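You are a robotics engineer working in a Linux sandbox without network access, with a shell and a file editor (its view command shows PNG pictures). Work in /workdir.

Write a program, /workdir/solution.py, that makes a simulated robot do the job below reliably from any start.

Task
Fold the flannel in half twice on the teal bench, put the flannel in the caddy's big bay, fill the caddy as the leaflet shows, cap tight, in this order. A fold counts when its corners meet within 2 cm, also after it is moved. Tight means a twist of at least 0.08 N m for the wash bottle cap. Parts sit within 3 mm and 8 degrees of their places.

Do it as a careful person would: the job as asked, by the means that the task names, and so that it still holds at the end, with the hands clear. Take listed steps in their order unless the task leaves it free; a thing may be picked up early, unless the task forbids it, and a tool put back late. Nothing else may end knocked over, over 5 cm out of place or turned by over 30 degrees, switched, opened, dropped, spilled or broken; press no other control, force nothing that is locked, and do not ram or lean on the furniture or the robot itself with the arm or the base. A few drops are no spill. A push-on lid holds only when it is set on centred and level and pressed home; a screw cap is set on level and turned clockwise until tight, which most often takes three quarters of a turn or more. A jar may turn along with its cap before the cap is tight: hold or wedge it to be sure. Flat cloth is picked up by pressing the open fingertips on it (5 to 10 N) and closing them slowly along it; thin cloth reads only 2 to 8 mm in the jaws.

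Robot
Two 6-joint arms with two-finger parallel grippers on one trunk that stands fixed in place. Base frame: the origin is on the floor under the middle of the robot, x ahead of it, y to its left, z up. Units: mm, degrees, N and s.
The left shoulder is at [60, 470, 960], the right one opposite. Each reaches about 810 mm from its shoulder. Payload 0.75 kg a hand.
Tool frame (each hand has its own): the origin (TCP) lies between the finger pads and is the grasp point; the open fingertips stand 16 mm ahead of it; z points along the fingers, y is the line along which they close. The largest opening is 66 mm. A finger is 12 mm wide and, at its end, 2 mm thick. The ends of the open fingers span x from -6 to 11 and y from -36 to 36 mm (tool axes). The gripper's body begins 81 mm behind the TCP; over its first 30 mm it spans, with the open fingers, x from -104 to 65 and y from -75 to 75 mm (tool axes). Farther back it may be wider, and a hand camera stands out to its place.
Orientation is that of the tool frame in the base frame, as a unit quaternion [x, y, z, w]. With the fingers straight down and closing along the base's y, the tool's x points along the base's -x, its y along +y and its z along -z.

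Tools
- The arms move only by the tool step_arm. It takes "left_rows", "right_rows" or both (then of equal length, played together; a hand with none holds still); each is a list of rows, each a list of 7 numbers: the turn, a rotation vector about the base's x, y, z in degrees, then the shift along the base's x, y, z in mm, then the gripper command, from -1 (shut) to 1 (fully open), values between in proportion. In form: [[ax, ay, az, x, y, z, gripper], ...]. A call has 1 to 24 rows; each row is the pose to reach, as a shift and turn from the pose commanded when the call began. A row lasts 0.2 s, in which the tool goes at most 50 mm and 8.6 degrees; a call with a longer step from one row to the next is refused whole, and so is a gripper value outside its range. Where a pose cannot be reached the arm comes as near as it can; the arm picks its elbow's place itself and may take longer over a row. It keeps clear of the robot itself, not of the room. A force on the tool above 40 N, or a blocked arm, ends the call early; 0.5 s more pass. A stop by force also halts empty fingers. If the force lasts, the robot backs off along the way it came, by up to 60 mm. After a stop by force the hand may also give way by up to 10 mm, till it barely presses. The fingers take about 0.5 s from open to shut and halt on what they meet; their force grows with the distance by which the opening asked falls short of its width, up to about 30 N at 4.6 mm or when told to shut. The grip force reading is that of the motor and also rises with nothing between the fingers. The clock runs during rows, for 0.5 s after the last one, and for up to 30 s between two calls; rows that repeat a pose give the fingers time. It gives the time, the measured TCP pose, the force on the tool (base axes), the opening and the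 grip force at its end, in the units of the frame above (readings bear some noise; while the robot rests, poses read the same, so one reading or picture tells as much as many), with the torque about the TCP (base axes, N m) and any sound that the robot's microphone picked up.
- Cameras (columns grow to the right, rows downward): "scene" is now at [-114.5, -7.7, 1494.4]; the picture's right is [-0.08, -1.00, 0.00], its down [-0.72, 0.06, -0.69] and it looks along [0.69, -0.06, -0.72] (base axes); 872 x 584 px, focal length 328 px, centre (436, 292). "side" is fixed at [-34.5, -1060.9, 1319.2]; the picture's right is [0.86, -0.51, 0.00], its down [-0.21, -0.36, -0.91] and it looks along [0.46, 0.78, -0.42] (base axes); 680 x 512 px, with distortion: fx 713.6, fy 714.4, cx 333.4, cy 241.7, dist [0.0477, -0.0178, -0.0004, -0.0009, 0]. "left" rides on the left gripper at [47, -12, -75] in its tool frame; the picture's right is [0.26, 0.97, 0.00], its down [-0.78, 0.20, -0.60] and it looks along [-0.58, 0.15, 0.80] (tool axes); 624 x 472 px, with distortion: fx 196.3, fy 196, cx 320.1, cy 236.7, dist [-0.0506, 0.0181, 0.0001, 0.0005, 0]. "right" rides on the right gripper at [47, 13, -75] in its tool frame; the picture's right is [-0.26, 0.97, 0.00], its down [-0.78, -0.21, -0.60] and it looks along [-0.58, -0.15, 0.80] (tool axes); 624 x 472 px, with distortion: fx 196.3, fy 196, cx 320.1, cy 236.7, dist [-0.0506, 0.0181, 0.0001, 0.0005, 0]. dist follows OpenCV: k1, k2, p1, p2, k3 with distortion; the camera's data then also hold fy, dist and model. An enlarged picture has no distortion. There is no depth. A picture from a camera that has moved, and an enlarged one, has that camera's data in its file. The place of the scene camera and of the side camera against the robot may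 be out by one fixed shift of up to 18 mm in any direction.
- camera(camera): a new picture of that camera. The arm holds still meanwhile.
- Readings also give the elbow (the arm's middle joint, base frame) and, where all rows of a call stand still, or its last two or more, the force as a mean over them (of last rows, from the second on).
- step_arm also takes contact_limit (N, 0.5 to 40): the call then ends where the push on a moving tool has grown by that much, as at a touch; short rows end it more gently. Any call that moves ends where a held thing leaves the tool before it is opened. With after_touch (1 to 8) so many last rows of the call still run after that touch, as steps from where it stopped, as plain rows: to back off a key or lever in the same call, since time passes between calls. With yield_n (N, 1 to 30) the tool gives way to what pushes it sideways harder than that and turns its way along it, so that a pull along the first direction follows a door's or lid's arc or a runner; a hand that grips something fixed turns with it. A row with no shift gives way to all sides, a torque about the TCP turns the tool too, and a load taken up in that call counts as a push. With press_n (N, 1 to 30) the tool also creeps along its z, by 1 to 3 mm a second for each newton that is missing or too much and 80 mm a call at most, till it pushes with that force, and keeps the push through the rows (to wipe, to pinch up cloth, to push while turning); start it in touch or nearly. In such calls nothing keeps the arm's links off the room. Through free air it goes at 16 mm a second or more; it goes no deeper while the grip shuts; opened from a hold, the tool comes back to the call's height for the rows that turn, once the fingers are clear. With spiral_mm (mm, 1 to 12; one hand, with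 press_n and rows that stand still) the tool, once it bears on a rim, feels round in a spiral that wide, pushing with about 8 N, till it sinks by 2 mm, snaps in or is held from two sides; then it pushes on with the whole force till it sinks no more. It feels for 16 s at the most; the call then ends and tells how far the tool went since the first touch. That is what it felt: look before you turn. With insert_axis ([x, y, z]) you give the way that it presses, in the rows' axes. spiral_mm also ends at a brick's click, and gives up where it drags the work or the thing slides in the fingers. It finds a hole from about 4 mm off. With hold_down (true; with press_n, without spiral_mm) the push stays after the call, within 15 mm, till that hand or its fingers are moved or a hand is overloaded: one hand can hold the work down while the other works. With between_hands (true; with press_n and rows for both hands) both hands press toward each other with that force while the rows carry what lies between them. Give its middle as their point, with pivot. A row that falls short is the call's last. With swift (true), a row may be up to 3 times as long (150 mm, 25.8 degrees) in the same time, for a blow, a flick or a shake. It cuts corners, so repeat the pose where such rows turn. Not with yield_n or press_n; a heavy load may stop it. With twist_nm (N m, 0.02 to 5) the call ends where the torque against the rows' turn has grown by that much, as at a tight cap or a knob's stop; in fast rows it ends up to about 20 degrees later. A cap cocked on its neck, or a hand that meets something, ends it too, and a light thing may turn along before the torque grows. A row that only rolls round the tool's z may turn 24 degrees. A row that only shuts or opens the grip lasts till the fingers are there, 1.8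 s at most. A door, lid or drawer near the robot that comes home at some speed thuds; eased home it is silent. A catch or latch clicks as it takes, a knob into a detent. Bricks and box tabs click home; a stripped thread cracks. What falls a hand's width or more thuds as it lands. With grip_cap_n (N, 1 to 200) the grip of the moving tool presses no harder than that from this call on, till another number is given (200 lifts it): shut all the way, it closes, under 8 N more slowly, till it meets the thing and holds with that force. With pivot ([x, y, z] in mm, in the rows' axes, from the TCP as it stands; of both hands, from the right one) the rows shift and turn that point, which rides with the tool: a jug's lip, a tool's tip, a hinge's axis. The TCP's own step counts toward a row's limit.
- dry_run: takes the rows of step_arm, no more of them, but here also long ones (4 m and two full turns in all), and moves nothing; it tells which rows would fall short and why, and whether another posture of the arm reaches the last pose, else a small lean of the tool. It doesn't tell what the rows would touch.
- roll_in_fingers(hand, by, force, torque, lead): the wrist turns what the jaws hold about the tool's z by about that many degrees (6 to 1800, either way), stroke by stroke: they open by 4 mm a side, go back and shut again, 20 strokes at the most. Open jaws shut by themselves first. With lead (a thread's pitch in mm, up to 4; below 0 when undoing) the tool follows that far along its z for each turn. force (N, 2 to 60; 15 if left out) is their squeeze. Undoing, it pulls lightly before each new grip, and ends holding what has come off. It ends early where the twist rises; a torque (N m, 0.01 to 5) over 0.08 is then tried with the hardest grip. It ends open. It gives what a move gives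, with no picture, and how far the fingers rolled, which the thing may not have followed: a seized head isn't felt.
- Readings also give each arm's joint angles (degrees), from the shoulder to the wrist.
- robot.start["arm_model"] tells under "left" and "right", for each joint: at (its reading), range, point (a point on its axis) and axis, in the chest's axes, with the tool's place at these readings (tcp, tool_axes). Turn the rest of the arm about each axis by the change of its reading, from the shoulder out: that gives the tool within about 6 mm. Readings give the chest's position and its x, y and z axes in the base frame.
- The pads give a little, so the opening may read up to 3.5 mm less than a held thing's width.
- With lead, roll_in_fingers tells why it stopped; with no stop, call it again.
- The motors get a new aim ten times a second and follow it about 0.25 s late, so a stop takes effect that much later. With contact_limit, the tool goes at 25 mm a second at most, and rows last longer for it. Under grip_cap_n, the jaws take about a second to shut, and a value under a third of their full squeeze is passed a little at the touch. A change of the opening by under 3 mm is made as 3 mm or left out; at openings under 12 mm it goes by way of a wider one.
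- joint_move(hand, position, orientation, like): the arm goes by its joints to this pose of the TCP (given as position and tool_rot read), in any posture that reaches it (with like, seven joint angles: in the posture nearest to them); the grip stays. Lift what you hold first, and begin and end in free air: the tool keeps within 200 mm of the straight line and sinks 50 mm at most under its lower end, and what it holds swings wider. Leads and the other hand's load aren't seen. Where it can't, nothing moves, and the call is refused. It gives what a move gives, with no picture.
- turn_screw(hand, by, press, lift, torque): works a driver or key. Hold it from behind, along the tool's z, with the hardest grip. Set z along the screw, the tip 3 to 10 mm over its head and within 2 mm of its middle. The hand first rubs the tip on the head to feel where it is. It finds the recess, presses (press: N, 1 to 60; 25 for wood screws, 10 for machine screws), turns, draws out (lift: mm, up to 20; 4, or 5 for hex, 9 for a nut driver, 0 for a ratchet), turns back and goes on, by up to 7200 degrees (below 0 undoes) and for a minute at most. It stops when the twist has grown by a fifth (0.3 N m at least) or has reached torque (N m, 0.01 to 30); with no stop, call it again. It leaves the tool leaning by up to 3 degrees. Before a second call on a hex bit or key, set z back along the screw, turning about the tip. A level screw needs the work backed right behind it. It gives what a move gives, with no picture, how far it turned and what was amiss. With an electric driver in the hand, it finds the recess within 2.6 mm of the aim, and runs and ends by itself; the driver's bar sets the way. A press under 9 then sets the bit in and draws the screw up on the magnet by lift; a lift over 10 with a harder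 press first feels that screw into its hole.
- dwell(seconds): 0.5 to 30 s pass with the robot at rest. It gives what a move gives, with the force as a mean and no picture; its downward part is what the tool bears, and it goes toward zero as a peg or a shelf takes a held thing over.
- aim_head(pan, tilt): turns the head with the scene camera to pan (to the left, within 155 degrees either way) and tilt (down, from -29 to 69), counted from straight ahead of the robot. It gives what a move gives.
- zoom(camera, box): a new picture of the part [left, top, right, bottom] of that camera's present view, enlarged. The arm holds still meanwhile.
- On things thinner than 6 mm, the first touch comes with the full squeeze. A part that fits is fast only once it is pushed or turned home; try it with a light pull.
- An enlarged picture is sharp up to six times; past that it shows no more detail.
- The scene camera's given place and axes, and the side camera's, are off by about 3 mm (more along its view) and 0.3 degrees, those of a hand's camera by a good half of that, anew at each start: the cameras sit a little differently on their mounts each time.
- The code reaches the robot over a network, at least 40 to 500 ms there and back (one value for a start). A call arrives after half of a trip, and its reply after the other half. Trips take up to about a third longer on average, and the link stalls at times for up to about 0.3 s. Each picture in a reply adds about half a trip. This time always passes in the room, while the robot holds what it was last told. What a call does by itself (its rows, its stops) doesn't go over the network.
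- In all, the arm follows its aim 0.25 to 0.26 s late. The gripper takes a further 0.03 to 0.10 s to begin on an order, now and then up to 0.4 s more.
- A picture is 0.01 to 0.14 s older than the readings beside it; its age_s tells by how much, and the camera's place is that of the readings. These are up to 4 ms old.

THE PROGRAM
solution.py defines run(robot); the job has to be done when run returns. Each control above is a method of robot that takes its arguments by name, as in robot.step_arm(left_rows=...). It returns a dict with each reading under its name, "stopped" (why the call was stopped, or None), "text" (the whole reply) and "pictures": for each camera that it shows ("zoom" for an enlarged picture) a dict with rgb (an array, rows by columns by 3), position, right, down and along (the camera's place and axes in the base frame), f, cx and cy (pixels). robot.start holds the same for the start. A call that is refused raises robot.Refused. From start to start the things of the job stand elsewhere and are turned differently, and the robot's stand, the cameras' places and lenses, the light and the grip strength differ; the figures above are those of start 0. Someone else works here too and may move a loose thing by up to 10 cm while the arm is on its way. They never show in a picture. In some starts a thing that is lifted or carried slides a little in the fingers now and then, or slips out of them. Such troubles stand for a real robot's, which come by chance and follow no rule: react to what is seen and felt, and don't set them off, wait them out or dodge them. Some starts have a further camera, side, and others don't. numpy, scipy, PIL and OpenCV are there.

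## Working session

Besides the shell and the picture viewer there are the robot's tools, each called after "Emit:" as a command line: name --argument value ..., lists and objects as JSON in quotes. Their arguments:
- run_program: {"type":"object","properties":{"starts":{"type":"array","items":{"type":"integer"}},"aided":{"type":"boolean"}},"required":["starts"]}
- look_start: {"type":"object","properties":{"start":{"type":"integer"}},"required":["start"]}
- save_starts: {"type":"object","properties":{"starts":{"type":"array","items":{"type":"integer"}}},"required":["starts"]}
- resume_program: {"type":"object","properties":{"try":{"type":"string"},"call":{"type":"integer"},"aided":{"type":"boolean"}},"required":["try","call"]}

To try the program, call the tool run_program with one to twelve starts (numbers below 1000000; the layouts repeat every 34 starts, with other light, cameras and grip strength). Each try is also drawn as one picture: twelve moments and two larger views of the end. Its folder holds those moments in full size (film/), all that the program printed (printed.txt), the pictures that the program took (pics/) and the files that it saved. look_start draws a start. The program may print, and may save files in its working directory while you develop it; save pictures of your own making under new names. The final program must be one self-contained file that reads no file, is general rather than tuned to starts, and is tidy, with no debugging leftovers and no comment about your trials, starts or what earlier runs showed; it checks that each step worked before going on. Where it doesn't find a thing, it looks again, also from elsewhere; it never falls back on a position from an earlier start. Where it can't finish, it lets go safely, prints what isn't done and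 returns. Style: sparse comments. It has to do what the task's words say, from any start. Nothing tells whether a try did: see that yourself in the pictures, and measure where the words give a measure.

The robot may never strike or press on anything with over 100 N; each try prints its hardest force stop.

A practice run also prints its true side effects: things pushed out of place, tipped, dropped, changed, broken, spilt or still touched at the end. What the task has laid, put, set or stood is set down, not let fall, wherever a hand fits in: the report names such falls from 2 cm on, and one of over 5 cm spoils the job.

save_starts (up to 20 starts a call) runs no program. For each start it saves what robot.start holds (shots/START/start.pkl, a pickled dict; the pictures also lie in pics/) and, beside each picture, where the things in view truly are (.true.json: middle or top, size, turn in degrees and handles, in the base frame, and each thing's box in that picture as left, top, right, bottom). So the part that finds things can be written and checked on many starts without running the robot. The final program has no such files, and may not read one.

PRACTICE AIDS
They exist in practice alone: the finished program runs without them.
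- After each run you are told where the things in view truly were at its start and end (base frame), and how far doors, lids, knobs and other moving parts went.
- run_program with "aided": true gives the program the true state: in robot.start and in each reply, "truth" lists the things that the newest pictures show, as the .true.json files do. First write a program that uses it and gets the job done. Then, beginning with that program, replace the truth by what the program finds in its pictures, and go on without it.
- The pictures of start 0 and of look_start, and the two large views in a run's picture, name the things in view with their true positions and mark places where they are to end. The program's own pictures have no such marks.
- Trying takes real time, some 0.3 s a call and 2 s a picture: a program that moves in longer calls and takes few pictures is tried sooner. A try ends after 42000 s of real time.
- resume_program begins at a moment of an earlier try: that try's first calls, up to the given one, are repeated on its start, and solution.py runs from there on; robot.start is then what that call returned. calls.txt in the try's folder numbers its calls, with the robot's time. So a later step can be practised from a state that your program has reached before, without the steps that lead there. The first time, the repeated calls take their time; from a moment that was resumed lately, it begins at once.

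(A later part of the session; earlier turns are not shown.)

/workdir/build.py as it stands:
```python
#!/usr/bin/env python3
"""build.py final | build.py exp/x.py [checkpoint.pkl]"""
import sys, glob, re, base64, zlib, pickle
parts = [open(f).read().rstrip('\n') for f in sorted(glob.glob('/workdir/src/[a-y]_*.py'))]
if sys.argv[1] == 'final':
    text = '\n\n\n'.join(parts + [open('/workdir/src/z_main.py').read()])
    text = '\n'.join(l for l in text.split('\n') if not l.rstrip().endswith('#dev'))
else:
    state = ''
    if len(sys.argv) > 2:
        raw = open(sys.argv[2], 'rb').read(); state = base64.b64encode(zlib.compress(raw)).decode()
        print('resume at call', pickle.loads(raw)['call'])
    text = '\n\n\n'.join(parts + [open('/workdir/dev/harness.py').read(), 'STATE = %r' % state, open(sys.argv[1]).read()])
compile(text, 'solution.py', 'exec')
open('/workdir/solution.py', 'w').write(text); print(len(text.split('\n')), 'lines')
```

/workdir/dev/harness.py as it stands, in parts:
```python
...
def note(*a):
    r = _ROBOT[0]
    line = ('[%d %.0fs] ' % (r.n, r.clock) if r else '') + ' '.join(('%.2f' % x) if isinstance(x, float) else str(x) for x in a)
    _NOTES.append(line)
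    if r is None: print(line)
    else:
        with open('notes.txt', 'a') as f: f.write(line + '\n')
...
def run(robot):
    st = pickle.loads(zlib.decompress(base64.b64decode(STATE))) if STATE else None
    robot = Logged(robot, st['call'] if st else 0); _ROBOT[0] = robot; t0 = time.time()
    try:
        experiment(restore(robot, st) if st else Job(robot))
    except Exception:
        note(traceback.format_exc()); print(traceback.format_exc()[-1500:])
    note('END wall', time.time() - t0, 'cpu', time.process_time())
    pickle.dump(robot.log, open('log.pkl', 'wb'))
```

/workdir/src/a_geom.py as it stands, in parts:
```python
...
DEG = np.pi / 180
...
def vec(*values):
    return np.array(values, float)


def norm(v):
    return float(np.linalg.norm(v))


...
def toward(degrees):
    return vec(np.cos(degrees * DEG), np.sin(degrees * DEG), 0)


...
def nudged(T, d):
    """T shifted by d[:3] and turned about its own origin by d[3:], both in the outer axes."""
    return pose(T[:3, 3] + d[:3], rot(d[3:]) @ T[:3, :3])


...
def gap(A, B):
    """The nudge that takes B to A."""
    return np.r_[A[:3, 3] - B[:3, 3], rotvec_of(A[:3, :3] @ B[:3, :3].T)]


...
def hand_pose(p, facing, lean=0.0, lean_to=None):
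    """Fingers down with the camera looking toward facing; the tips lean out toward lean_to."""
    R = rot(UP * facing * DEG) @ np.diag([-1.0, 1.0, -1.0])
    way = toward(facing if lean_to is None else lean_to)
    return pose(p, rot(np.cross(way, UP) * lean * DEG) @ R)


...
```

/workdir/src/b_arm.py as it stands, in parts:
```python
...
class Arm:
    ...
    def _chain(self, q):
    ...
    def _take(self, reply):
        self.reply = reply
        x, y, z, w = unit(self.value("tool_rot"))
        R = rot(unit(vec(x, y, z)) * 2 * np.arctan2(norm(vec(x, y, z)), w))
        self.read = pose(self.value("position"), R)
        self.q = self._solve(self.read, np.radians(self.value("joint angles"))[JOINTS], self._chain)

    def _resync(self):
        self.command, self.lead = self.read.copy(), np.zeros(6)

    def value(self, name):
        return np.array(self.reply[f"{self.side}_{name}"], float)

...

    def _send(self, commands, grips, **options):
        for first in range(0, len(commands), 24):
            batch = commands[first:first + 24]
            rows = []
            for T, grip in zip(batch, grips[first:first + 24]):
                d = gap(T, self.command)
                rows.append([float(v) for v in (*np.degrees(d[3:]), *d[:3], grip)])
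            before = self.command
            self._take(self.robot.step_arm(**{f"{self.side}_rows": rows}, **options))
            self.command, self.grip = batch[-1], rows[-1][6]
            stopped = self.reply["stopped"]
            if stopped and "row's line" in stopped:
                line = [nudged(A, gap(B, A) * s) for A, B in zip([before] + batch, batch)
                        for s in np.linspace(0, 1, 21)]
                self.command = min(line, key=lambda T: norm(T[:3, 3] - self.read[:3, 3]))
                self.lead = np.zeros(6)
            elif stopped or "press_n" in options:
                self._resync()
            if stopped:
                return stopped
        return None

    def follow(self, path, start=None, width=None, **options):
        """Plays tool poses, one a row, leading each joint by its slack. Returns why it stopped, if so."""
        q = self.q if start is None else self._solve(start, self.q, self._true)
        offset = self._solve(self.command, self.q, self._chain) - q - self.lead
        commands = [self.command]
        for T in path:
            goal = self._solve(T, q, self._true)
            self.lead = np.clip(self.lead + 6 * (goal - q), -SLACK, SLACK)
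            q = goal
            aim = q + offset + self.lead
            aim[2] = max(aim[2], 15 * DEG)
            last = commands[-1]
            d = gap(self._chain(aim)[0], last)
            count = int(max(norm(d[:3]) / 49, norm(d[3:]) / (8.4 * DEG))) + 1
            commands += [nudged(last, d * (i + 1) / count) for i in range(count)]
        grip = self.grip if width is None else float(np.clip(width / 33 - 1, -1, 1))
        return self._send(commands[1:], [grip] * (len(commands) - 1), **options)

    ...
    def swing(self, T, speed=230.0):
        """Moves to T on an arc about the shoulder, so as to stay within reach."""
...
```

Emit:
run_program --starts '[9,10,11]' --aided true

```text
start 9: the program ran to its end; ended at 11 s after 7 calls; force stops 0; side effects: none; picture: runs/008_start9/film.png
truly, at the start (base frame, mm): flannel middle [475.0, 216.0, 741.0], its own corners [[327.0, 381.0, 741.0], [310.0, 80.0, 741.0], [613.0, 57.0, 741.0], [630.0, 358.0, 743.0]], 100% lying open; teal bench top [570.0, 30.0, 740.0], turned -90.0 degrees; caddy's big bay top [501.0, -120.0, 748.0], turned -90.0 degrees; velvet record brush middle [295.0, -314.0, 758.0], turned -89.0 degrees; record wash bottle middle [475.0, -273.0, 780.0], turned -32.0 degrees; record weight middle [428.0, -413.0, 758.0], turned -83.0 degrees; spindle adapter middle [529.0, -392.0, 749.0], turned 111.0 degrees; spindle adapter middle [599.0, -304.0, 749.0], turned 91.0 degrees; stylus brush middle [384.0, -315.0, 760.0], turned -133.0 degrees; wash bottle cap middle [245.0, -268.0, 749.0], turned -85.0 degrees; brush stand middle [545.0, -285.0, 749.0], turned 180.0 degrees; record care caddy middle [435.0, -120.0, 761.0], turned -90.0 degrees
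truly, at the end (base frame, mm): flannel middle [475.0, 216.0, 741.0], its own corners [[327.0, 381.0, 741.0], [310.0, 80.0, 741.0], [613.0, 57.0, 741.0], [630.0, 358.0, 743.0]], 100% lying open; teal bench top [570.0, 30.0, 740.0], turned -90.0 degrees; caddy's big bay top [501.0, -120.0, 748.0], turned -90.0 degrees; velvet record brush middle [295.0, -314.0, 758.0], turned -89.0 degrees; record wash bottle middle [475.0, -273.0, 780.0], turned -32.0 degrees; record weight middle [428.0, -413.0, 758.0], turned -83.0 degrees; spindle adapter middle [529.0, -392.0, 749.0], turned 111.0 degrees; spindle adapter middle [599.0, -304.0, 749.0], turned 91.0 degrees; stylus brush middle [384.0, -315.0, 760.0], turned -133.0 degrees; wash bottle cap middle [245.0, -268.0, 749.0], turned -85.0 degrees; brush stand middle [545.0, -285.0, 749.0], turned 180.0 degrees; record care caddy middle [435.0, -120.0, 761.0], turned -90.0 degrees
Traceback (most recent call last):
  File "solution.py", line 788, in run
    experiment(restore(robot, st) if st else Job(robot))
    ~~~~~~~~~~^^^^^^^^^^^^^^^^^^^^^^^^^^^^^^^^^^^^^^^^^^
  File "solution.py", line 819, in experiment
    arm._send([arm._chain(q0 + a * sg * DEG * vec(.5, 1, .6, .6, .6, .6) + 0)[0]], [1.0]); rec(tag)
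    ~~~~~~~~~^^^^^^^^^^^^^^^^^^^^^^^^^^^^^^^^^^^^^^^^^^^^^^^^^^^^^^^^^^^^^^^^^^^^^^^^^^^^
  File "solution.py", line 357, in _send
    self._take(self.robot.step_arm(**{f"{self.side}_rows": rows}, **options))
               ~~~~~~~~~~~~~~~~~~~^^^^^^^^^^^^^^^^^^^^^^^^^^^^^^^^^^^^^^^^^^
  File "solution.py", line 748, in call
    r = f(**kw); s.n += 1; s.log.append((s.n, name, kw, s._slim(r))); s._truth(r); s.clock = r.get('clock', s.clock)
Refused: row 1 steps farther than a row can; nothing moved

start 10: the program ran to its end; ended at 10 s after 7 calls; force stops 0; side effects: none; picture: runs/008_start10/film.png
truly, at the start (base frame, mm): flannel middle [421.0, 226.0, 741.0], its own corners [[281.0, 398.0, 741.0], [250.0, 98.0, 741.0], [552.0, 60.0, 741.0], [583.0, 361.0, 743.0]], 100% lying open; teal bench top [570.0, 30.0, 740.0], turned -90.0 degrees; caddy's big bay top [501.0, -120.0, 748.0], turned -90.0 degrees; velvet record brush middle [295.0, -291.0, 758.0], turned 59.0 degrees; record wash bottle middle [445.0, -276.0, 780.0], turned -82.0 degrees; record weight middle [472.0, -442.0, 758.0], turned -153.0 degrees; spindle adapter middle [342.0, -390.0, 749.0], turned -136.0 degrees; spindle adapter middle [607.0, -348.0, 749.0], turned -31.0 degrees; stylus brush middle [637.0, -192.0, 760.0], turned 139.0 degrees; wash bottle cap middle [676.0, -333.0, 749.0], turned 39.0 degrees; brush stand middle [545.0, -285.0, 749.0], turned 180.0 degrees; record care caddy middle [435.0, -120.0, 761.0], turned -90.0 degrees
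truly, at the end (base frame, mm): flannel middle [421.0, 226.0, 741.0], its own corners [[281.0, 398.0, 741.0], [250.0, 98.0, 741.0], [552.0, 60.0, 741.0], [583.0, 361.0, 743.0]], 100% lying open; teal bench top [570.0, 30.0, 740.0], turned -90.0 degrees; caddy's big bay top [501.0, -120.0, 748.0], turned -90.0 degrees; velvet record brush middle [295.0, -291.0, 758.0], turned 59.0 degrees; record wash bottle middle [445.0, -276.0, 780.0], turned -82.0 degrees; record weight middle [472.0, -442.0, 758.0], turned -153.0 degrees; spindle adapter middle [342.0, -390.0, 749.0], turned -136.0 degrees; spindle adapter middle [607.0, -348.0, 749.0], turned -31.0 degrees; stylus brush middle [637.0, -192.0, 760.0], turned 139.0 degrees; wash bottle cap middle [676.0, -333.0, 749.0], turned 39.0 degrees; brush stand middle [545.0, -285.0, 749.0], turned 180.0 degrees; record care caddy middle [435.0, -120.0, 761.0], turned -90.0 degrees
Traceback (most recent call last):
  File "solution.py", line 788, in run
    experiment(restore(robot, st) if st else Job(robot))
    ~~~~~~~~~~^^^^^^^^^^^^^^^^^^^^^^^^^^^^^^^^^^^^^^^^^^
  File "solution.py", line 819, in experiment
    arm._send([arm._chain(q0 + a * sg * DEG * vec(.5, 1, .6, .6, .6, .6) + 0)[0]], [1.0]); rec(tag)
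    ~~~~~~~~~^^^^^^^^^^^^^^^^^^^^^^^^^^^^^^^^^^^^^^^^^^^^^^^^^^^^^^^^^^^^^^^^^^^^^^^^^^^^
  File "solution.py", line 357, in _send
    self._take(self.robot.step_arm(**{f"{self.side}_rows": rows}, **options))
               ~~~~~~~~~~~~~~~~~~~^^^^^^^^^^^^^^^^^^^^^^^^^^^^^^^^^^^^^^^^^^
  File "solution.py", line 748, in call
    r = f(**kw); s.n += 1; s.log.append((s.n, name, kw, s._slim(r))); s._truth(r); s.clock = r.get('clock', s.clock)
Refused: row 1 steps farther than a row can; nothing moved

start 11: the program ran to its end; ended at 11 s after 7 calls; force stops 0; side effects: none; picture: runs/008_start11/film.png
truly, at the start (base frame, mm): flannel middle [491.0, 264.0, 741.0], its own corners [[358.0, 441.0, 741.0], [315.0, 143.0, 741.0], [615.0, 93.0, 741.0], [658.0, 392.0, 743.0]], 100% lying open; teal bench top [620.0, 80.0, 740.0], turned -90.0 degrees; caddy's big bay top [551.0, -70.0, 748.0], turned -90.0 degrees; velvet record brush middle [307.0, -242.0, 758.0], turned -93.0 degrees; record wash bottle middle [507.0, -358.0, 780.0], turned -22.0 degrees; record weight middle [528.0, -256.0, 758.0], turned -112.0 degrees; spindle adapter middle [408.0, -257.0, 749.0], turned -22.0 degrees; spindle adapter middle [334.0, -360.0, 749.0], turned 13.0 degrees; stylus brush middle [559.0, -325.0, 760.0], turned 96.0 degrees; wash bottle cap middle [516.0, -416.0, 749.0], turned -169.0 degrees; record care caddy middle [485.0, -70.0, 761.0], turned -90.0 degrees; brush stand middle [595.0, -235.0, 749.0], turned 180.0 degrees
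truly, at the end (base frame, mm): flannel middle [491.0, 264.0, 741.0], its own corners [[358.0, 441.0, 741.0], [315.0, 143.0, 741.0], [615.0, 93.0, 741.0], [658.0, 392.0, 743.0]], 100% lying open; teal bench top [620.0, 80.0, 740.0], turned -90.0 degrees; caddy's big bay top [551.0, -70.0, 748.0], turned -90.0 degrees; velvet record brush middle [307.0, -242.0, 758.0], turned -93.0 degrees; record wash bottle middle [507.0, -358.0, 780.0], turned -22.0 degrees; record weight middle [528.0, -256.0, 758.0], turned -112.0 degrees; spindle adapter middle [408.0, -257.0, 749.0], turned -22.0 degrees; spindle adapter middle [334.0, -360.0, 749.0], turned 13.0 degrees; stylus brush middle [559.0, -325.0, 760.0], turned 96.0 degrees; wash bottle cap middle [516.0, -416.0, 749.0], turned -169.0 degrees; brush stand middle [595.0, -235.0, 749.0], turned 180.0 degrees
Traceback (most recent call last):
  File "solution.py", line 788, in run
    experiment(restore(robot, st) if st else Job(robot))
    ~~~~~~~~~~^^^^^^^^^^^^^^^^^^^^^^^^^^^^^^^^^^^^^^^^^^
  File "solution.py", line 819, in experiment
    arm._send([arm._chain(q0 + a * sg * DEG * vec(.5, 1, .6, .6, .6, .6) + 0)[0]], [1.0]); rec(tag)
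    ~~~~~~~~~^^^^^^^^^^^^^^^^^^^^^^^^^^^^^^^^^^^^^^^^^^^^^^^^^^^^^^^^^^^^^^^^^^^^^^^^^^^^
  File "solution.py", line 357, in _send
    self._take(self.robot.step_arm(**{f"{self.side}_rows": rows}, **options))
               ~~~~~~~~~~~~~~~~~~~^^^^^^^^^^^^^^^^^^^^^^^^^^^^^^^^^^^^^^^^^^
  File "solution.py", line 748, in call
    r = f(**kw); s.n += 1; s.log.append((s.n, name, kw, s._slim(r))); s._truth(r); s.clock = r.get('clock', s.clock)
Refused: row 1 steps farther than a row can; nothing moved
```

```bash
cd /workdir; ls runs; cat runs/008_*/notes.txt | cut -c1-200; tail -qn1 runs/009*/notes.txt runs/010*/notes.txt
```

```text
002_start1
004_start9
005_start9
006_start9
007_start9
008_start10
008_start11
008_start9
[1 1s] clock: 0.9 | left_position: [343.2, 82.8, 1017.5] | left_tool_rot: [0.002, 1.0, 0.014, -0.01] | left_wrist_force: [0.9, -0.2, 3.0] | left_wrist_torque: [0.08, 0.06, 0.0] | left_width: 66.0 | le
[3 5s] clock: 4.8 | left_position: [328.0, 448.0, 1040.2] | left_tool_rot: [0.003, 1.0, -0.002, 0.0] | left_wrist_force: [4.1, -1.0, 2.1] | left_wrist_torque: [0.08, 0.11, 0.05] | left_width: 66.0 | l
[5 9s] right 250 880 0 fast [-0.1  -0.36 -0.24  0.18  0.12 -0.15] [0.8 1.3 2.4]
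[6 10s] right 250 880 0 pre [ 0.1  -0.92 -1.26 -0.15  0.04  0.04] [ 0.9  1.2 -4. ]
[6 10s] Traceback (most recent call last):
  File "solution.py", line 788, in run
    experiment(restore(robot, st) if st else Job(robot))
    ~~~~~~~~~~^^^^^^^^^^^^^^^^^^^^^^^^^^^^^^^^^^^^^^^^^^
  File "solution.py", line 819, in experiment
    arm._send([arm._chain(q0 + a * sg * DEG * vec(.5, 1, .6, .6, .6, .6) + 0)[0]], [1.0]); rec(tag)
    ~~~~~~~~~^^^^^^^^^^^^^^^^^^^^^^^^^^^^^^^^^^^^^^^^^^^^^^^^^^^^^^^^^^^^^^^^^^^^^^^^^^^^
  File "solution.py", line 357, in _send
    self._take(self.robot.step_arm(**{f"{self.side}_rows": rows}, **options))
               ~~~~~~~~~~~~~~~~~~~^^^^^^^^^^^^^^^^^^^^^^^^^^^^^^^^^^^^^^^^^^
  File "solution.py", line 748, in call
    r = f(**kw); s.n += 1; s.log.append((s.n, name, kw, s._slim(r))); s._truth(r); s.clock = r.get('clock', s.clock)
           ~~~~~~~~~~~~^^
Refused: row 1 steps farther than a row can; nothing moved

[6 10s] END wall 7.37 cpu 0.47
[1 1s] clock: 0.9 | left_position: [341.4, 93.5, 1032.2] | left_tool_rot: [0.002, 1.0, 0.012, -0.009] | left_wrist_force: [0.1, 0.4, 1.8] | left_wrist_torque: [-0.05, -0.04, 0.0] | left_width: 66.1 | 
[3 5s] clock: 5.1 | left_position: [328.4, 450.3, 1040.7] | left_tool_rot: [0.002, 1.0, 0.001, -0.003] | left_wrist_force: [4.6, -1.2, 2.2] | left_wrist_torque: [0.02, -0.11, 0.06] | left_width: 66.1 
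[5 9s] right 250 880 0 fast [-0.2   0.2  -0.09 -0.08 -0.23 -0.13] [1.2 0.2 2. ]
[6 10s] right 250 880 0 pre [-0.19 -0.76 -1.08 -0.28 -0.2  -0.27] [-1.   1.1 -3.6]
[6 10s] Traceback (most recent call last):
  File "solution.py", line 788, in run
    experiment(restore(robot, st) if st else Job(robot))
    ~~~~~~~~~~^^^^^^^^^^^^^^^^^^^^^^^^^^^^^^^^^^^^^^^^^^
  File "solution.py", line 819, in experiment
    arm._send([arm._chain(q0 + a * sg * DEG * vec(.5, 1, .6, .6, .6, .6) + 0)[0]], [1.0]); rec(tag)
    ~~~~~~~~~^^^^^^^^^^^^^^^^^^^^^^^^^^^^^^^^^^^^^^^^^^^^^^^^^^^^^^^^^^^^^^^^^^^^^^^^^^^^
  File "solution.py", line 357, in _send
    self._take(self.robot.step_arm(**{f"{self.side}_rows": rows}, **options))
               ~~~~~~~~~~~~~~~~~~~^^^^^^^^^^^^^^^^^^^^^^^^^^^^^^^^^^^^^^^^^^
  File "solution.py", line 748, in call
    r = f(**kw); s.n += 1; s.log.append((s.n, name, kw, s._slim(r))); s._truth(r); s.clock = r.get('clock', s.clock)
           ~~~~~~~~~~~~^^
Refused: row 1 steps farther than a row can; nothing moved

[6 10s] END wall 8.04 cpu 0.48
[1 1s] clock: 0.9 | left_position: [345.6, 75.1, 1003.3] | left_tool_rot: [0.003, 1.0, 0.015, -0.01] | left_wrist_force: [-1.3, 1.3, 1.3] | left_wrist_torque: [-0.1, 0.01, -0.01] | left_width: 66.1 | 
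[3 5s] clock: 5.1 | left_position: [327.6, 449.8, 1039.7] | left_tool_rot: [0.0, 1.0, 0.0, -0.002] | left_wrist_force: [3.8, -1.3, 1.4] | left_wrist_torque: [0.08, -0.08, 0.07] | left_width: 66.1 | le
[5 9s] right 250 880 0 fast [-0.45 -0.19  0.12  0.11 -0.4  -0.38] [0.3 0.8 2.3]
[6 10s] right 250 880 0 pre [-0.28 -1.11 -0.73 -0.28 -0.43 -0.14] [-0.3  1.9 -3.8]
[6 10s] Traceback (most recent call last):
  File "solution.py", line 788, in run
    experiment(restore(robot, st) if st else Job(robot))
    ~~~~~~~~~~^^^^^^^^^^^^^^^^^^^^^^^^^^^^^^^^^^^^^^^^^^
  File "solution.py", line 819, in experiment
    arm._send([arm._chain(q0 + a * sg * DEG * vec(.5, 1, .6, .6, .6, .6) + 0)[0]], [1.0]); rec(tag)
    ~~~~~~~~~^^^^^^^^^^^^^^^^^^^^^^^^^^^^^^^^^^^^^^^^^^^^^^^^^^^^^^^^^^^^^^^^^^^^^^^^^^^^
  File "solution.py", line 357, in _send
    self._take(self.robot.step_arm(**{f"{self.side}_rows": rows}, **options))
               ~~~~~~~~~~~~~~~~~~~^^^^^^^^^^^^^^^^^^^^^^^^^^^^^^^^^^^^^^^^^^
  File "solution.py", line 748, in call
    r = f(**kw); s.n += 1; s.log.append((s.n, name, kw, s._slim(r))); s._truth(r); s.clock = r.get('clock', s.clock)
           ~~~~~~~~~~~~^^
Refused: row 1 steps farther than a row can; nothing moved

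[6 10s] END wall 7.95 cpu 0.51tail: cannot open 'runs/009*/notes.txt' for reading: No such file or directory
tail: cannot open 'runs/010*/notes.txt' for reading: No such file or directory
```

```bash
cd /workdir && python3 - <<'EOF'
s=open('src/b_arm.py').read()
old=s[s.index('    def _send('):s.index('            before = self.command')]
new='''    def _send(self, poses, grip, **options):
        commands, grips = [self.command], []
        for T, g in zip(poses, np.broadcast_to(grip, len(poses))):
            last = commands[-1]
            d = gap(T, last)
            count = int(max(norm(d[:3]) / 49, norm(d[3:]) / (8.4 * DEG))) + 1
            commands += [nudged(last, d * (i + 1) / count) for i in range(count)]
            grips += [g] * count
        for first in range(0, len(grips), 24):
            batch = commands[first + 1:first + 25]
            rows = []
            for T, g in zip(batch, grips[first:]):
                d = gap(T, self.command)
                rows.append([float(v) for v in (*np.degrees(d[3:]), *d[:3], g)])
'''
s=s.replace(old,new)
open('src/b_arm.py','w').write(s)
s=open('dev/harness.py').read()
s=s.replace("note(traceback.format_exc()); print(traceback.format_exc()[-1500:])","note(traceback.format_exc()); print(traceback.format_exc()[-150:])")
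open('dev/harness.py','w').write(s)
EOF
sed -i 's/return self._send(commands\[1:\], \[grip\] \* (len(commands) - 1), \*\*options)/return self._send(commands[1:], grip, **options)/' src/b_arm.py
python3 - <<'EOF'
import pickle
L=pickle.load(open('/workdir/runs/008_start9/log.pkl','rb'))
for l in L[:3]: print(l[1],l[3]['left_position'],l[3]['left_tool_rot'],l[3]['right_position'],l[3]['right_tool_rot'])
print(L[1][3]['text'][-300:])
EOF
./build.py exp/e2.py
```

```text
start [345.3, 74.8, 1008.3] [0.002, 1.0, 0.01, -0.007] [410.7, -306.8, 988.6] [-0.001, 1.0, -0.003, -0.009]
joint_move [345.6, 75.1, 1003.3] [0.003, 1.0, 0.015, -0.01] [410.9, -306.6, 988.6] [-0.002, 1.0, -0.003, -0.009]
step_arm [327.9, 449.8, 1039.8] [0.0, 1.0, 0.0, -0.002] [410.8, -306.7, 988.5] [-0.001, 1.0, -0.003, -0.009]
rist_torque: [-0.03, -0.02, -0.03]
right_width: 66.1
right_grasp_force: 0.0
right_joint angles: [25.0, 7.3, 0.0, 94.6, 0.0, 79.3, 24.8]
right_elbow: [148.1, -429.2, 1250.1]
chest position: [-0.1, 0.1, 959.9]
chest axes: [[1.0, 0.0, 0.0], [0.0, 1.0, 0.0], [0.0, 0.0, 1.0]]
head pan, tilt: [-1.1, 60.1]
829 lines
```

Emit:
run_program --starts '[9,10]' --aided true

```text
start 9: the program ran to its end; ended at 97 s after 73 calls; force stops 0; side effects: none; picture: runs/009_start9/film.png
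truly, at the start (base frame, mm): flannel middle [475.0, 216.0, 741.0], its own corners [[327.0, 381.0, 741.0], [310.0, 80.0, 741.0], [613.0, 57.0, 741.0], [630.0, 358.0, 743.0]], 100% lying open; teal bench top [570.0, 30.0, 740.0], turned -90.0 degrees; caddy's big bay top [501.0, -120.0, 748.0], turned -90.0 degrees; velvet record brush middle [295.0, -314.0, 758.0], turned -89.0 degrees; record wash bottle middle [475.0, -273.0, 780.0], turned -32.0 degrees; record weight middle [428.0, -413.0, 758.0], turned -83.0 degrees; spindle adapter middle [529.0, -392.0, 749.0], turned 111.0 degrees; spindle adapter middle [599.0, -304.0, 749.0], turned 91.0 degrees; stylus brush middle [384.0, -315.0, 760.0], turned -133.0 degrees; wash bottle cap middle [245.0, -268.0, 749.0], turned -85.0 degrees; brush stand middle [545.0, -285.0, 749.0], turned 180.0 degrees; record care caddy middle [435.0, -120.0, 761.0], turned -90.0 degrees
truly, at the end (base frame, mm): flannel middle [475.0, 216.0, 741.0], its own corners [[327.0, 381.0, 741.0], [310.0, 80.0, 741.0], [613.0, 57.0, 741.0], [630.0, 358.0, 743.0]], 100% lying open; teal bench top [570.0, 30.0, 740.0], turned -90.0 degrees; caddy's big bay top [501.0, -120.0, 748.0], turned -90.0 degrees; velvet record brush middle [295.0, -314.0, 758.0], turned -89.0 degrees; record wash bottle middle [475.0, -273.0, 780.0], turned -32.0 degrees; record weight middle [428.0, -413.0, 758.0], turned -83.0 degrees; spindle adapter middle [529.0, -392.0, 749.0], turned 111.0 degrees; spindle adapter middle [599.0, -304.0, 749.0], turned 91.0 degrees; stylus brush middle [384.0, -315.0, 760.0], turned -133.0 degrees; wash bottle cap middle [245.0, -268.0, 749.0], turned -85.0 degrees; brush stand middle [545.0, -285.0, 749.0], turned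 180.0 degrees

start 10: the program ran to its end; ended at 89 s after 73 calls; force stops 0; side effects: none; picture: runs/009_start10/film.png
truly, at the start (base frame, mm): flannel middle [421.0, 226.0, 741.0], its own corners [[281.0, 398.0, 741.0], [250.0, 98.0, 741.0], [552.0, 60.0, 741.0], [583.0, 361.0, 743.0]], 100% lying open; teal bench top [570.0, 30.0, 740.0], turned -90.0 degrees; caddy's big bay top [501.0, -120.0, 748.0], turned -90.0 degrees; velvet record brush middle [295.0, -291.0, 758.0], turned 59.0 degrees; record wash bottle middle [445.0, -276.0, 780.0], turned -82.0 degrees; record weight middle [472.0, -442.0, 758.0], turned -153.0 degrees; spindle adapter middle [342.0, -390.0, 749.0], turned -136.0 degrees; spindle adapter middle [607.0, -348.0, 749.0], turned -31.0 degrees; stylus brush middle [637.0, -192.0, 760.0], turned 139.0 degrees; wash bottle cap middle [676.0, -333.0, 749.0], turned 39.0 degrees; brush stand middle [545.0, -285.0, 749.0], turned 180.0 degrees; record care caddy middle [435.0, -120.0, 761.0], turned -90.0 degrees
truly, at the end (base frame, mm): flannel middle [421.0, 226.0, 741.0], its own corners [[281.0, 398.0, 741.0], [250.0, 98.0, 741.0], [552.0, 60.0, 741.0], [583.0, 361.0, 743.0]], 100% lying open; teal bench top [570.0, 30.0, 740.0], turned -90.0 degrees; caddy's big bay top [501.0, -120.0, 748.0], turned -90.0 degrees; velvet record brush middle [295.0, -291.0, 758.0], turned 59.0 degrees; record wash bottle middle [445.0, -276.0, 780.0], turned -82.0 degrees; record weight middle [472.0, -442.0, 758.0], turned -153.0 degrees; spindle adapter middle [342.0, -390.0, 749.0], turned -136.0 degrees; spindle adapter middle [607.0, -348.0, 749.0], turned -31.0 degrees; stylus brush middle [637.0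, -192.0, 760.0], turned 139.0 degrees; wash bottle cap middle [676.0, -333.0, 749.0], turned 39.0 degrees; brush stand middle [545.0, -285.0, 749.0], turned 180.0 degrees; record care caddy middle [435.0, -120.0, 761.0], turned -90.0 degrees
```

```bash
cd /workdir && for r in runs/009_*; do echo $r; grep -E "fast|hi|lo" $r/notes.txt | grep -v clock | cut -d' ' -f3- | cut -c1-75 | grep -vE "hi |lo " ; done
```

```text
runs/009_start10
right 250 880 0 fast [-0.01 -0.24 -0.26 -0.01  0.14  0.15] [0.4 0.9 1.8]
right 250 880 0 hi2 [ 0.01 -0.18  0.17  0.38 -0.04 -0.4 ] [1.5 0.1 2.5]
right 250 880 0 lo2 [-0.07 -0.86 -0.41  0.12 -0.68  0.05] [ 0.2  0.7 -2.8]
right 350 880 0 fast [ 0.14 -0.08 -1.    0.36 -0.15 -0.18] [-5.2 -2.1  0.5]
right 350 880 0 hi2 [ 0.25 -0.13 -0.29  0.19 -0.03  0.08] [ 0.  -0.5  0.7]
right 350 880 0 lo2 [-0.21 -1.45 -0.69 -0.14 -0.07 -0.05] [ 0.6  0.9 -3.3]
right 450 880 0 fast [ 0.21 -0.47 -0.83  0.09 -0.   -0.26] [-5.5 -4.6 -0.7]
right 450 880 0 hi2 [ 0.02 -0.01 -0.48  0.17  0.1   0.01] [-0.1 -1.7  0.6]
right 450 880 0 lo2 [-0.12 -1.69 -0.58  0.12 -0.58  0.02] [ 0.1  0.3 -3.4]
right 530 880 0 fast [-0.21 -0.43 -1.13 -0.13  0.02  0.09] [-9.3 -2.9 -0.6]
right 530 880 0 hi2 [ 0.41 -0.49  0.13  0.23 -0.08  0.39] [ 1.1 -1.4  2.4]
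right 530 880 0 lo2 [-0.24 -2.59 -0.11 -0.01 -0.6  -0.51] [ 1.5  1.1 -3.1]
right 575 880 0 fast [ 0.43 -0.26 -1.57  0.03  0.53  0.29] [-6.7 -4.3 -1. ]
right 575 880 0 hi2 [ 0.01 -0.34 -0.48  0.2   0.02  0.08] [-3.9 -2.4  0.5]
right 575 880 0 lo2 [-0.18 -2.29 -0.69 -0.1  -0.28 -0.1 ] [ 1.6  1.1 -2.9]
right 650 880 30 fast [ 0.22 -1.65  0.1   0.21 -0.86  0.01] [6.1 4.4 0.4]
right 650 880 30 hi2 [ 0.08 -0.85  0.36  0.25 -0.39 -0.15] [-0.4  0.4  1.8]
right 650 880 30 lo2 [-0.27 -2.38 -0.75  0.22 -0.24 -0.56] [ 2.5  2.8 -2.6]
right 450 1000 0 fast [-0.19 -1.53 -1.04 -0.03  0.18 -0.1 ] [ 3.4  0.1 -2.5
right 450 1000 0 hi2 [ 0.24 -0.43 -0.56 -0.01  0.03  0.42] [-2.2  0.2  0.7]
right 450 1000 0 lo2 [-0.25 -1.61 -1.21  0.19  0.2  -0.4 ] [ 1.5  0.3 -2.2]
right 400 880 30 fast [ 0.47 -0.74  0.6  -0.16 -0.89  0.59] [2.1 0.  2.8]
right 400 880 30 hi2 [ 0.22 -0.31 -0.27 -0.08  0.28  0.01] [ 0.  -0.2  2.1]
right 400 880 30 lo2 [-0.12 -1.3  -0.78 -0.14 -0.44  0.28] [ 0.5  0.  -3.3]
left 250 880 0 fast [ 0.21 -0.03  0.28 -0.37 -0.78  0.59] [ 0.9 -0.6  2.1]
left 250 880 0 hi2 [ 0.28 -0.15  0.13  0.28  0.2   0.28] [0.6 1.9 2.1]
left 250 880 0 lo2 [-0.2  -0.77 -0.84 -0.01 -0.56 -0.01] [-0.6 -0.9 -3.2]
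left 530 880 0 fast [ 0.23 -0.6  -1.11  0.3  -0.01 -0.51] [-8.8  4.3 -0.3]
left 530 880 0 hi2 [ 0.16 -0.81  0.08  0.1  -0.26  0.31] [-5.7  2.8  2.2]
left 530 880 0 lo2 [-0.18 -2.24 -0.66 -0.13 -0.37 -0.2 ] [ 0.2 -0.1 -2.5]
left 450 1000 0 fast [-0.2  -1.94 -0.46 -0.03  0.01  0.04] [ 4.9  0.2 -0.8]
left 450 1000 0 hi2 [ 0.19 -0.31  0.02  0.22 -0.21  0.34] [2.2 0.6 2.5]
left 450 1000 0 lo2 [-0.31 -1.63 -0.88 -0.05 -0.    0.03] [ 3.3 -0.6 -1.3]
runs/009_start9
right 250 880 0 fast [-0.53 -0.   -0.12  0.19 -0.19 -0.7 ] [-0.4  1.3  2.2]
right 250 880 0 hi2 [ 0.27  0.1  -0.35 -0.04  0.44 -0.1 ] [ 0.7 -0.2  2.2]
right 250 880 0 lo2 [-0.23 -1.03 -0.73 -0.14 -0.41 -0.31] [ 0.   1.  -2.7]
right 350 880 0 fast [ 0.38 -0.32 -0.93 -0.04  0.12 -0.21] [-4.9 -2.8  0.4]
right 350 880 0 hi2 [ 0.43 -0.14 -0.24 -0.01  0.19  0.6 ] [-0.1 -0.2  1.8]
right 350 880 0 lo2 [-0.25 -1.34 -0.89 -0.18 -0.2  -0.18] [-0.5  1.1 -2.8]
right 450 880 0 fast [ 0.47 -0.14 -1.46  0.1   0.54 -0.15] [-4.8 -4.2  0.1]
right 450 880 0 hi2 [ 0.32 -0.32 -0.27  0.08  0.24  0.35] [ 0.1 -0.3  1.5]
right 450 880 0 lo2 [-0.34 -1.85 -0.96 -0.07 -0.23 -0.38] [-0.2  1.6 -2.5]
right 530 880 0 fast [-0.28 -0.48 -0.94  0.07 -0.13  0.4 ] [-8.  -3.2 -0.1]
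right 530 880 0 hi2 [ 0.34 -0.22 -0.6   0.22  0.39  0.22] [ 0.2 -0.5  2.5]
right 530 880 0 lo2 [-0.29 -2.23 -0.73 -0.25 -0.3  -0.39] [ 2.2  1.4 -3.5]
right 575 880 0 fast [ 0.46 -0.34 -1.4  -0.09  0.45  0.12] [-12.   -6.8  -1
right 575 880 0 hi2 [ 0.35 -0.58 -0.13  0.14  0.05  0.28] [0.4 1.  1.2]
right 575 880 0 lo2 [-0.24 -2.38 -0.62 -0.21 -0.22 -0.26] [-0.2  2.2 -3.5]
right 650 880 30 fast [ 0.39 -1.67 -0.36  0.22 -0.6  -0.09] [ 0.5 -0.3 -0.1
right 650 880 30 hi2 [ 0.4  -0.63 -0.04  0.08 -0.49  0.33] [-2.2 -2.8  2.3]
right 650 880 30 lo2 [-0.34 -2.33 -0.81  0.12 -0.07 -0.42] [ 3.8  3.5 -3. ]
right 450 1000 0 fast [-0.26 -1.76 -0.71 -0.   -0.26 -0.21] [ 0.   0.9 -2.7
right 450 1000 0 hi2 [ 0.23 -0.29 -0.26  0.21  0.05  0.16] [-1.7 -1.1  1.9]
right 450 1000 0 lo2 [-0.33 -1.91 -0.69 -0.03 -0.37 -0.33] [ 0.9  0.5 -2.8]
right 400 880 30 fast [ 0.24 -0.25 -0.07  0.12 -0.43 -0.03] [-0.4 -0.7  2.5
right 400 880 30 hi2 [ 0.32 -0.22 -0.29  0.25  0.32 -0.3 ] [ 0.7 -1.2  2.3]
right 400 880 30 lo2 [-0.16 -1.38 -0.78 -1.07 -0.22  0.93] [ 0.   1.9 -3.9]
left 250 880 0 fast [-0.49 -0.08 -0.13 -0.01 -0.05 -0.54] [ 1.2 -0.5  1. ]
left 250 880 0 hi2 [ 0.31 -0.03 -0.1  -0.03  0.08  0.16] [1.6 0.1 1.6]
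left 250 880 0 lo2 [-0.29 -0.69 -1.1  -0.    0.08 -0.1 ] [ 0.5  0.  -3.3]
left 530 880 0 fast [ 0.35 -0.29 -1.41  0.09  0.24 -0.37] [-9.1  3.6  0.4]
left 530 880 0 hi2 [ 0.33 -0.28 -0.5   0.2   0.24  0.21] [-2.1  1.2  1.5]
left 530 880 0 lo2 [-0.32 -2.05 -0.74 -0.29 -0.   -0.06] [ 6.8 -2.6 -1.8]
left 450 1000 0 fast [-0.58 -1.58 -0.81  0.17  0.26 -0.31] [ 4.1 -0.5 -0.7]
left 450 1000 0 hi2 [ 0.48 -0.31 -0.26 -0.11  0.07  0.44] [0.5 0.2 2.2]
left 450 1000 0 lo2 [-0.34 -1.7  -0.84 -0.15 -0.1  -0.33] [ 2.3  0.  -2.4]
```

```bash
cd /workdir && cat > exp/e3.py <<'EOF'
def experiment(job):
    rb = job.robot; arm = job.right
    r = rb.joint_move(hand=arm.side, position=list(arm.value('position')), orientation=list(arm.value('tool_rot')), like=list(arm.value('joint angles')))
    arm._resync(); arm._take(r)
    p = arm.shoulder + toward(40) * 480; p[2] = 860
    arm.swing(hand_pose(p, 40))
    qc = arm.q + vec(0, -1.1, -.6, 0, 0, 0) * DEG
    arm._send([arm._chain(qc)[0]] * 2, 1.0)
    for j, st, n in ((0, .05, 14), (1, .1, 16), (2, .05, 20), (3, .1, 10), (4, .1, 12)):
        p0 = arm.read[:3, 3].copy(); J = arm._chain(arm.q)[1][:3, j]; c0 = qc[j]; lag0 = (qc[j] - arm.q[j]) / DEG; out = []
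        for sg in [1] * n + [-1] * n:
            qc[j] += sg * st * DEG
            arm._send([arm._chain(qc)[0]], 1.0)
            d = arm.read[:3, 3] - p0; m = d @ J / (J @ J)
            out.append('%.2f:%.2f(%.1f)' % ((qc[j] - c0) / DEG, m / DEG, norm(d - m * J)))
        note('joint', j, 'lag0', lag0, 'mm/deg', norm(J) * DEG, ' '.join(out))
        qc[j] = arm.q[j] + vec(0, -1.1, -.6, 0, 0, 0)[j] * DEG
        arm._send([arm._chain(qc)[0]] * 2, 1.0)
EOF
./build.py exp/e3.py
```

```text
824 lines
```

Emit:
run_program --starts '[10]' --aided true

```text
start 10: the program ran to its end; ended at 135 s after 152 calls; force stops 0; side effects: none; picture: runs/010_start10/film.png
truly, at the start (base frame, mm): flannel middle [421.0, 226.0, 741.0], its own corners [[281.0, 398.0, 741.0], [250.0, 98.0, 741.0], [552.0, 60.0, 741.0], [583.0, 361.0, 743.0]], 100% lying open; teal bench top [570.0, 30.0, 740.0], turned -90.0 degrees; caddy's big bay top [501.0, -120.0, 748.0], turned -90.0 degrees; velvet record brush middle [295.0, -291.0, 758.0], turned 59.0 degrees; record wash bottle middle [445.0, -276.0, 780.0], turned -82.0 degrees; record weight middle [472.0, -442.0, 758.0], turned -153.0 degrees; spindle adapter middle [342.0, -390.0, 749.0], turned -136.0 degrees; spindle adapter middle [607.0, -348.0, 749.0], turned -31.0 degrees; stylus brush middle [637.0, -192.0, 760.0], turned 139.0 degrees; wash bottle cap middle [676.0, -333.0, 749.0], turned 39.0 degrees; brush stand middle [545.0, -285.0, 749.0], turned 180.0 degrees; record care caddy middle [435.0, -120.0, 761.0], turned -90.0 degrees
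truly, at the end (base frame, mm): flannel middle [421.0, 226.0, 741.0], its own corners [[281.0, 398.0, 741.0], [250.0, 98.0, 741.0], [552.0, 60.0, 741.0], [583.0, 361.0, 743.0]], 100% lying open; teal bench top [570.0, 30.0, 740.0], turned -90.0 degrees; caddy's big bay top [501.0, -120.0, 748.0], turned -90.0 degrees; velvet record brush middle [295.0, -291.0, 758.0], turned 59.0 degrees; record wash bottle middle [445.0, -276.0, 780.0], turned -82.0 degrees; record weight middle [472.0, -442.0, 758.0], turned -153.0 degrees; spindle adapter middle [342.0, -390.0, 749.0], turned -136.0 degrees; spindle adapter middle [607.0, -348.0, 749.0], turned -31.0 degrees; stylus brush middle [637.0, -192.0, 760.0], turned 139.0 degrees; wash bottle cap middle [676.0, -333.0, 749.0], turned 39.0 degrees; record care caddy middle [435.0, -120.0, 761.0], turned -90.0 degrees; brush stand middle [545.0, -285.0, 749.0], turned 180.0 degrees; leaflet middle [790.0, -35.0, 873.0], turned -87.0 degrees
```

```bash
cd /workdir && cat runs/010_*/notes.txt
```

```text
[31 28s] joint 0 lag0 0.02 mm/deg 8.28 0.05:0.00(0.0) 0.10:-0.01(0.1) 0.15:0.00(0.1) 0.20:0.01(0.1) 0.25:0.01(0.1) 0.30:0.04(0.3) 0.35:0.05(0.2) 0.40:0.14(1.3) 0.45:0.15(1.3) 0.50:0.19(1.4) 0.55:0.32(1.2) 0.60:0.38(1.2) 0.65:0.40(1.2) 0.70:0.48(1.1) 0.65:0.48(1.1) 0.60:0.49(1.1) 0.55:0.49(1.1) 0.50:0.49(1.2) 0.45:0.50(1.1) 0.40:0.50(1.1) 0.35:0.50(1.2) 0.30:0.45(1.1) 0.25:0.39(1.2) 0.20:0.31(1.2) 0.15:0.30(1.3) 0.10:0.21(1.4) 0.05:0.20(1.4) 0.00:0.19(1.4)
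[64 58s] joint 1 lag0 -1.13 mm/deg 8.51 0.10:-0.01(0.3) 0.20:-0.02(0.4) 0.30:-0.01(0.5) 0.40:-0.01(0.6) 0.50:0.08(0.5) 0.60:0.15(0.8) 0.70:0.14(0.6) 0.80:0.13(0.7) 0.90:0.15(0.6) 1.00:0.20(0.6) 1.10:0.31(0.9) 1.20:0.36(1.2) 1.30:0.44(1.0) 1.40:0.73(0.2) 1.50:0.83(0.2) 1.60:0.85(0.5) 1.50:0.85(0.5) 1.40:0.87(0.3) 1.30:0.90(0.2) 1.20:0.90(0.6) 1.10:0.89(0.4) 1.00:0.91(0.7) 0.90:0.88(0.8) 0.80:0.89(0.8) 0.70:0.89(0.6) 0.60:0.93(0.9) 0.50:0.92(0.4) 0.40:0.91(0.4) 0.30:0.90(0.4) 0.20:0.87(0.6) 0.10:0.86(0.8) 0.00:0.74(0.7)
[105 93s] joint 2 lag0 -0.37 mm/deg 7.40 0.05:0.00(0.0) 0.10:-0.04(0.2) 0.15:-0.04(0.2) 0.20:0.01(0.5) 0.25:0.06(0.6) 0.30:0.25(1.0) 0.35:0.27(1.0) 0.40:0.34(1.1) 0.45:0.36(1.0) 0.50:0.39(0.9) 0.55:0.68(0.6) 0.60:0.67(0.6) 0.65:0.65(0.6) 0.70:0.61(0.2) 0.75:0.56(0.1) 0.80:0.74(0.1) 0.85:0.76(0.2) 0.90:0.77(0.1) 0.95:0.79(0.2) 1.00:0.85(0.5) 0.95:0.86(0.4) 0.90:0.88(0.5) 0.85:0.88(0.3) 0.80:0.90(0.2) 0.75:0.94(0.3) 0.70:0.92(0.3) 0.65:0.91(0.3) 0.60:0.89(0.3) 0.55:0.87(0.9) 0.50:0.82(0.8) 0.45:0.79(0.8) 0.40:0.77(0.8) 0.35:0.57(0.3) 0.30:0.57(0.3) 0.25:0.61(0.2) 0.20:0.55(0.1) 0.15:0.52(0.1) 0.10:0.43(0.6) 0.05:0.42(0.8) 0.00:0.18(0.8)
[126 112s] joint 3 lag0 0.05 mm/deg 3.17 0.10:0.00(0.2) 0.20:0.01(0.3) 0.30:0.01(0.3) 0.40:0.03(0.4) 0.50:0.46(1.2) 0.60:0.46(1.2) 0.70:0.46(1.2) 0.80:0.47(1.0) 0.90:0.50(1.0) 1.00:0.99(2.0) 0.90:0.99(2.0) 0.80:0.74(0.8) 0.70:0.85(0.8) 0.60:0.83(0.8) 0.50:0.83(0.8) 0.40:0.81(0.9) 0.30:0.10(0.6) 0.20:0.14(0.5) 0.10:0.12(0.5) -0.00:0.12(0.7)
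[151 134s] joint 4 lag0 -0.22 mm/deg 3.49 0.10:0.00(0.0) 0.20:-0.02(0.1) 0.30:-0.02(0.1) 0.40:-0.08(0.0) 0.50:0.12(1.0) 0.60:0.18(0.9) 0.70:0.54(0.6) 0.80:0.54(0.6) 0.90:0.54(0.6) 1.00:0.56(0.7) 1.10:0.79(1.7) 1.20:1.33(1.7) 1.10:1.34(1.7) 1.00:1.32(1.6) 0.90:1.22(1.5) 0.80:0.80(1.6) 0.70:0.80(1.6) 0.60:0.93(1.4) 0.50:0.89(1.3) 0.40:0.85(1.2) 0.30:0.40(1.0) 0.20:0.40(1.0) 0.10:0.38(1.0) 0.00:0.36(0.8)
[152 135s] END wall 96.59 cpu 0.72
```

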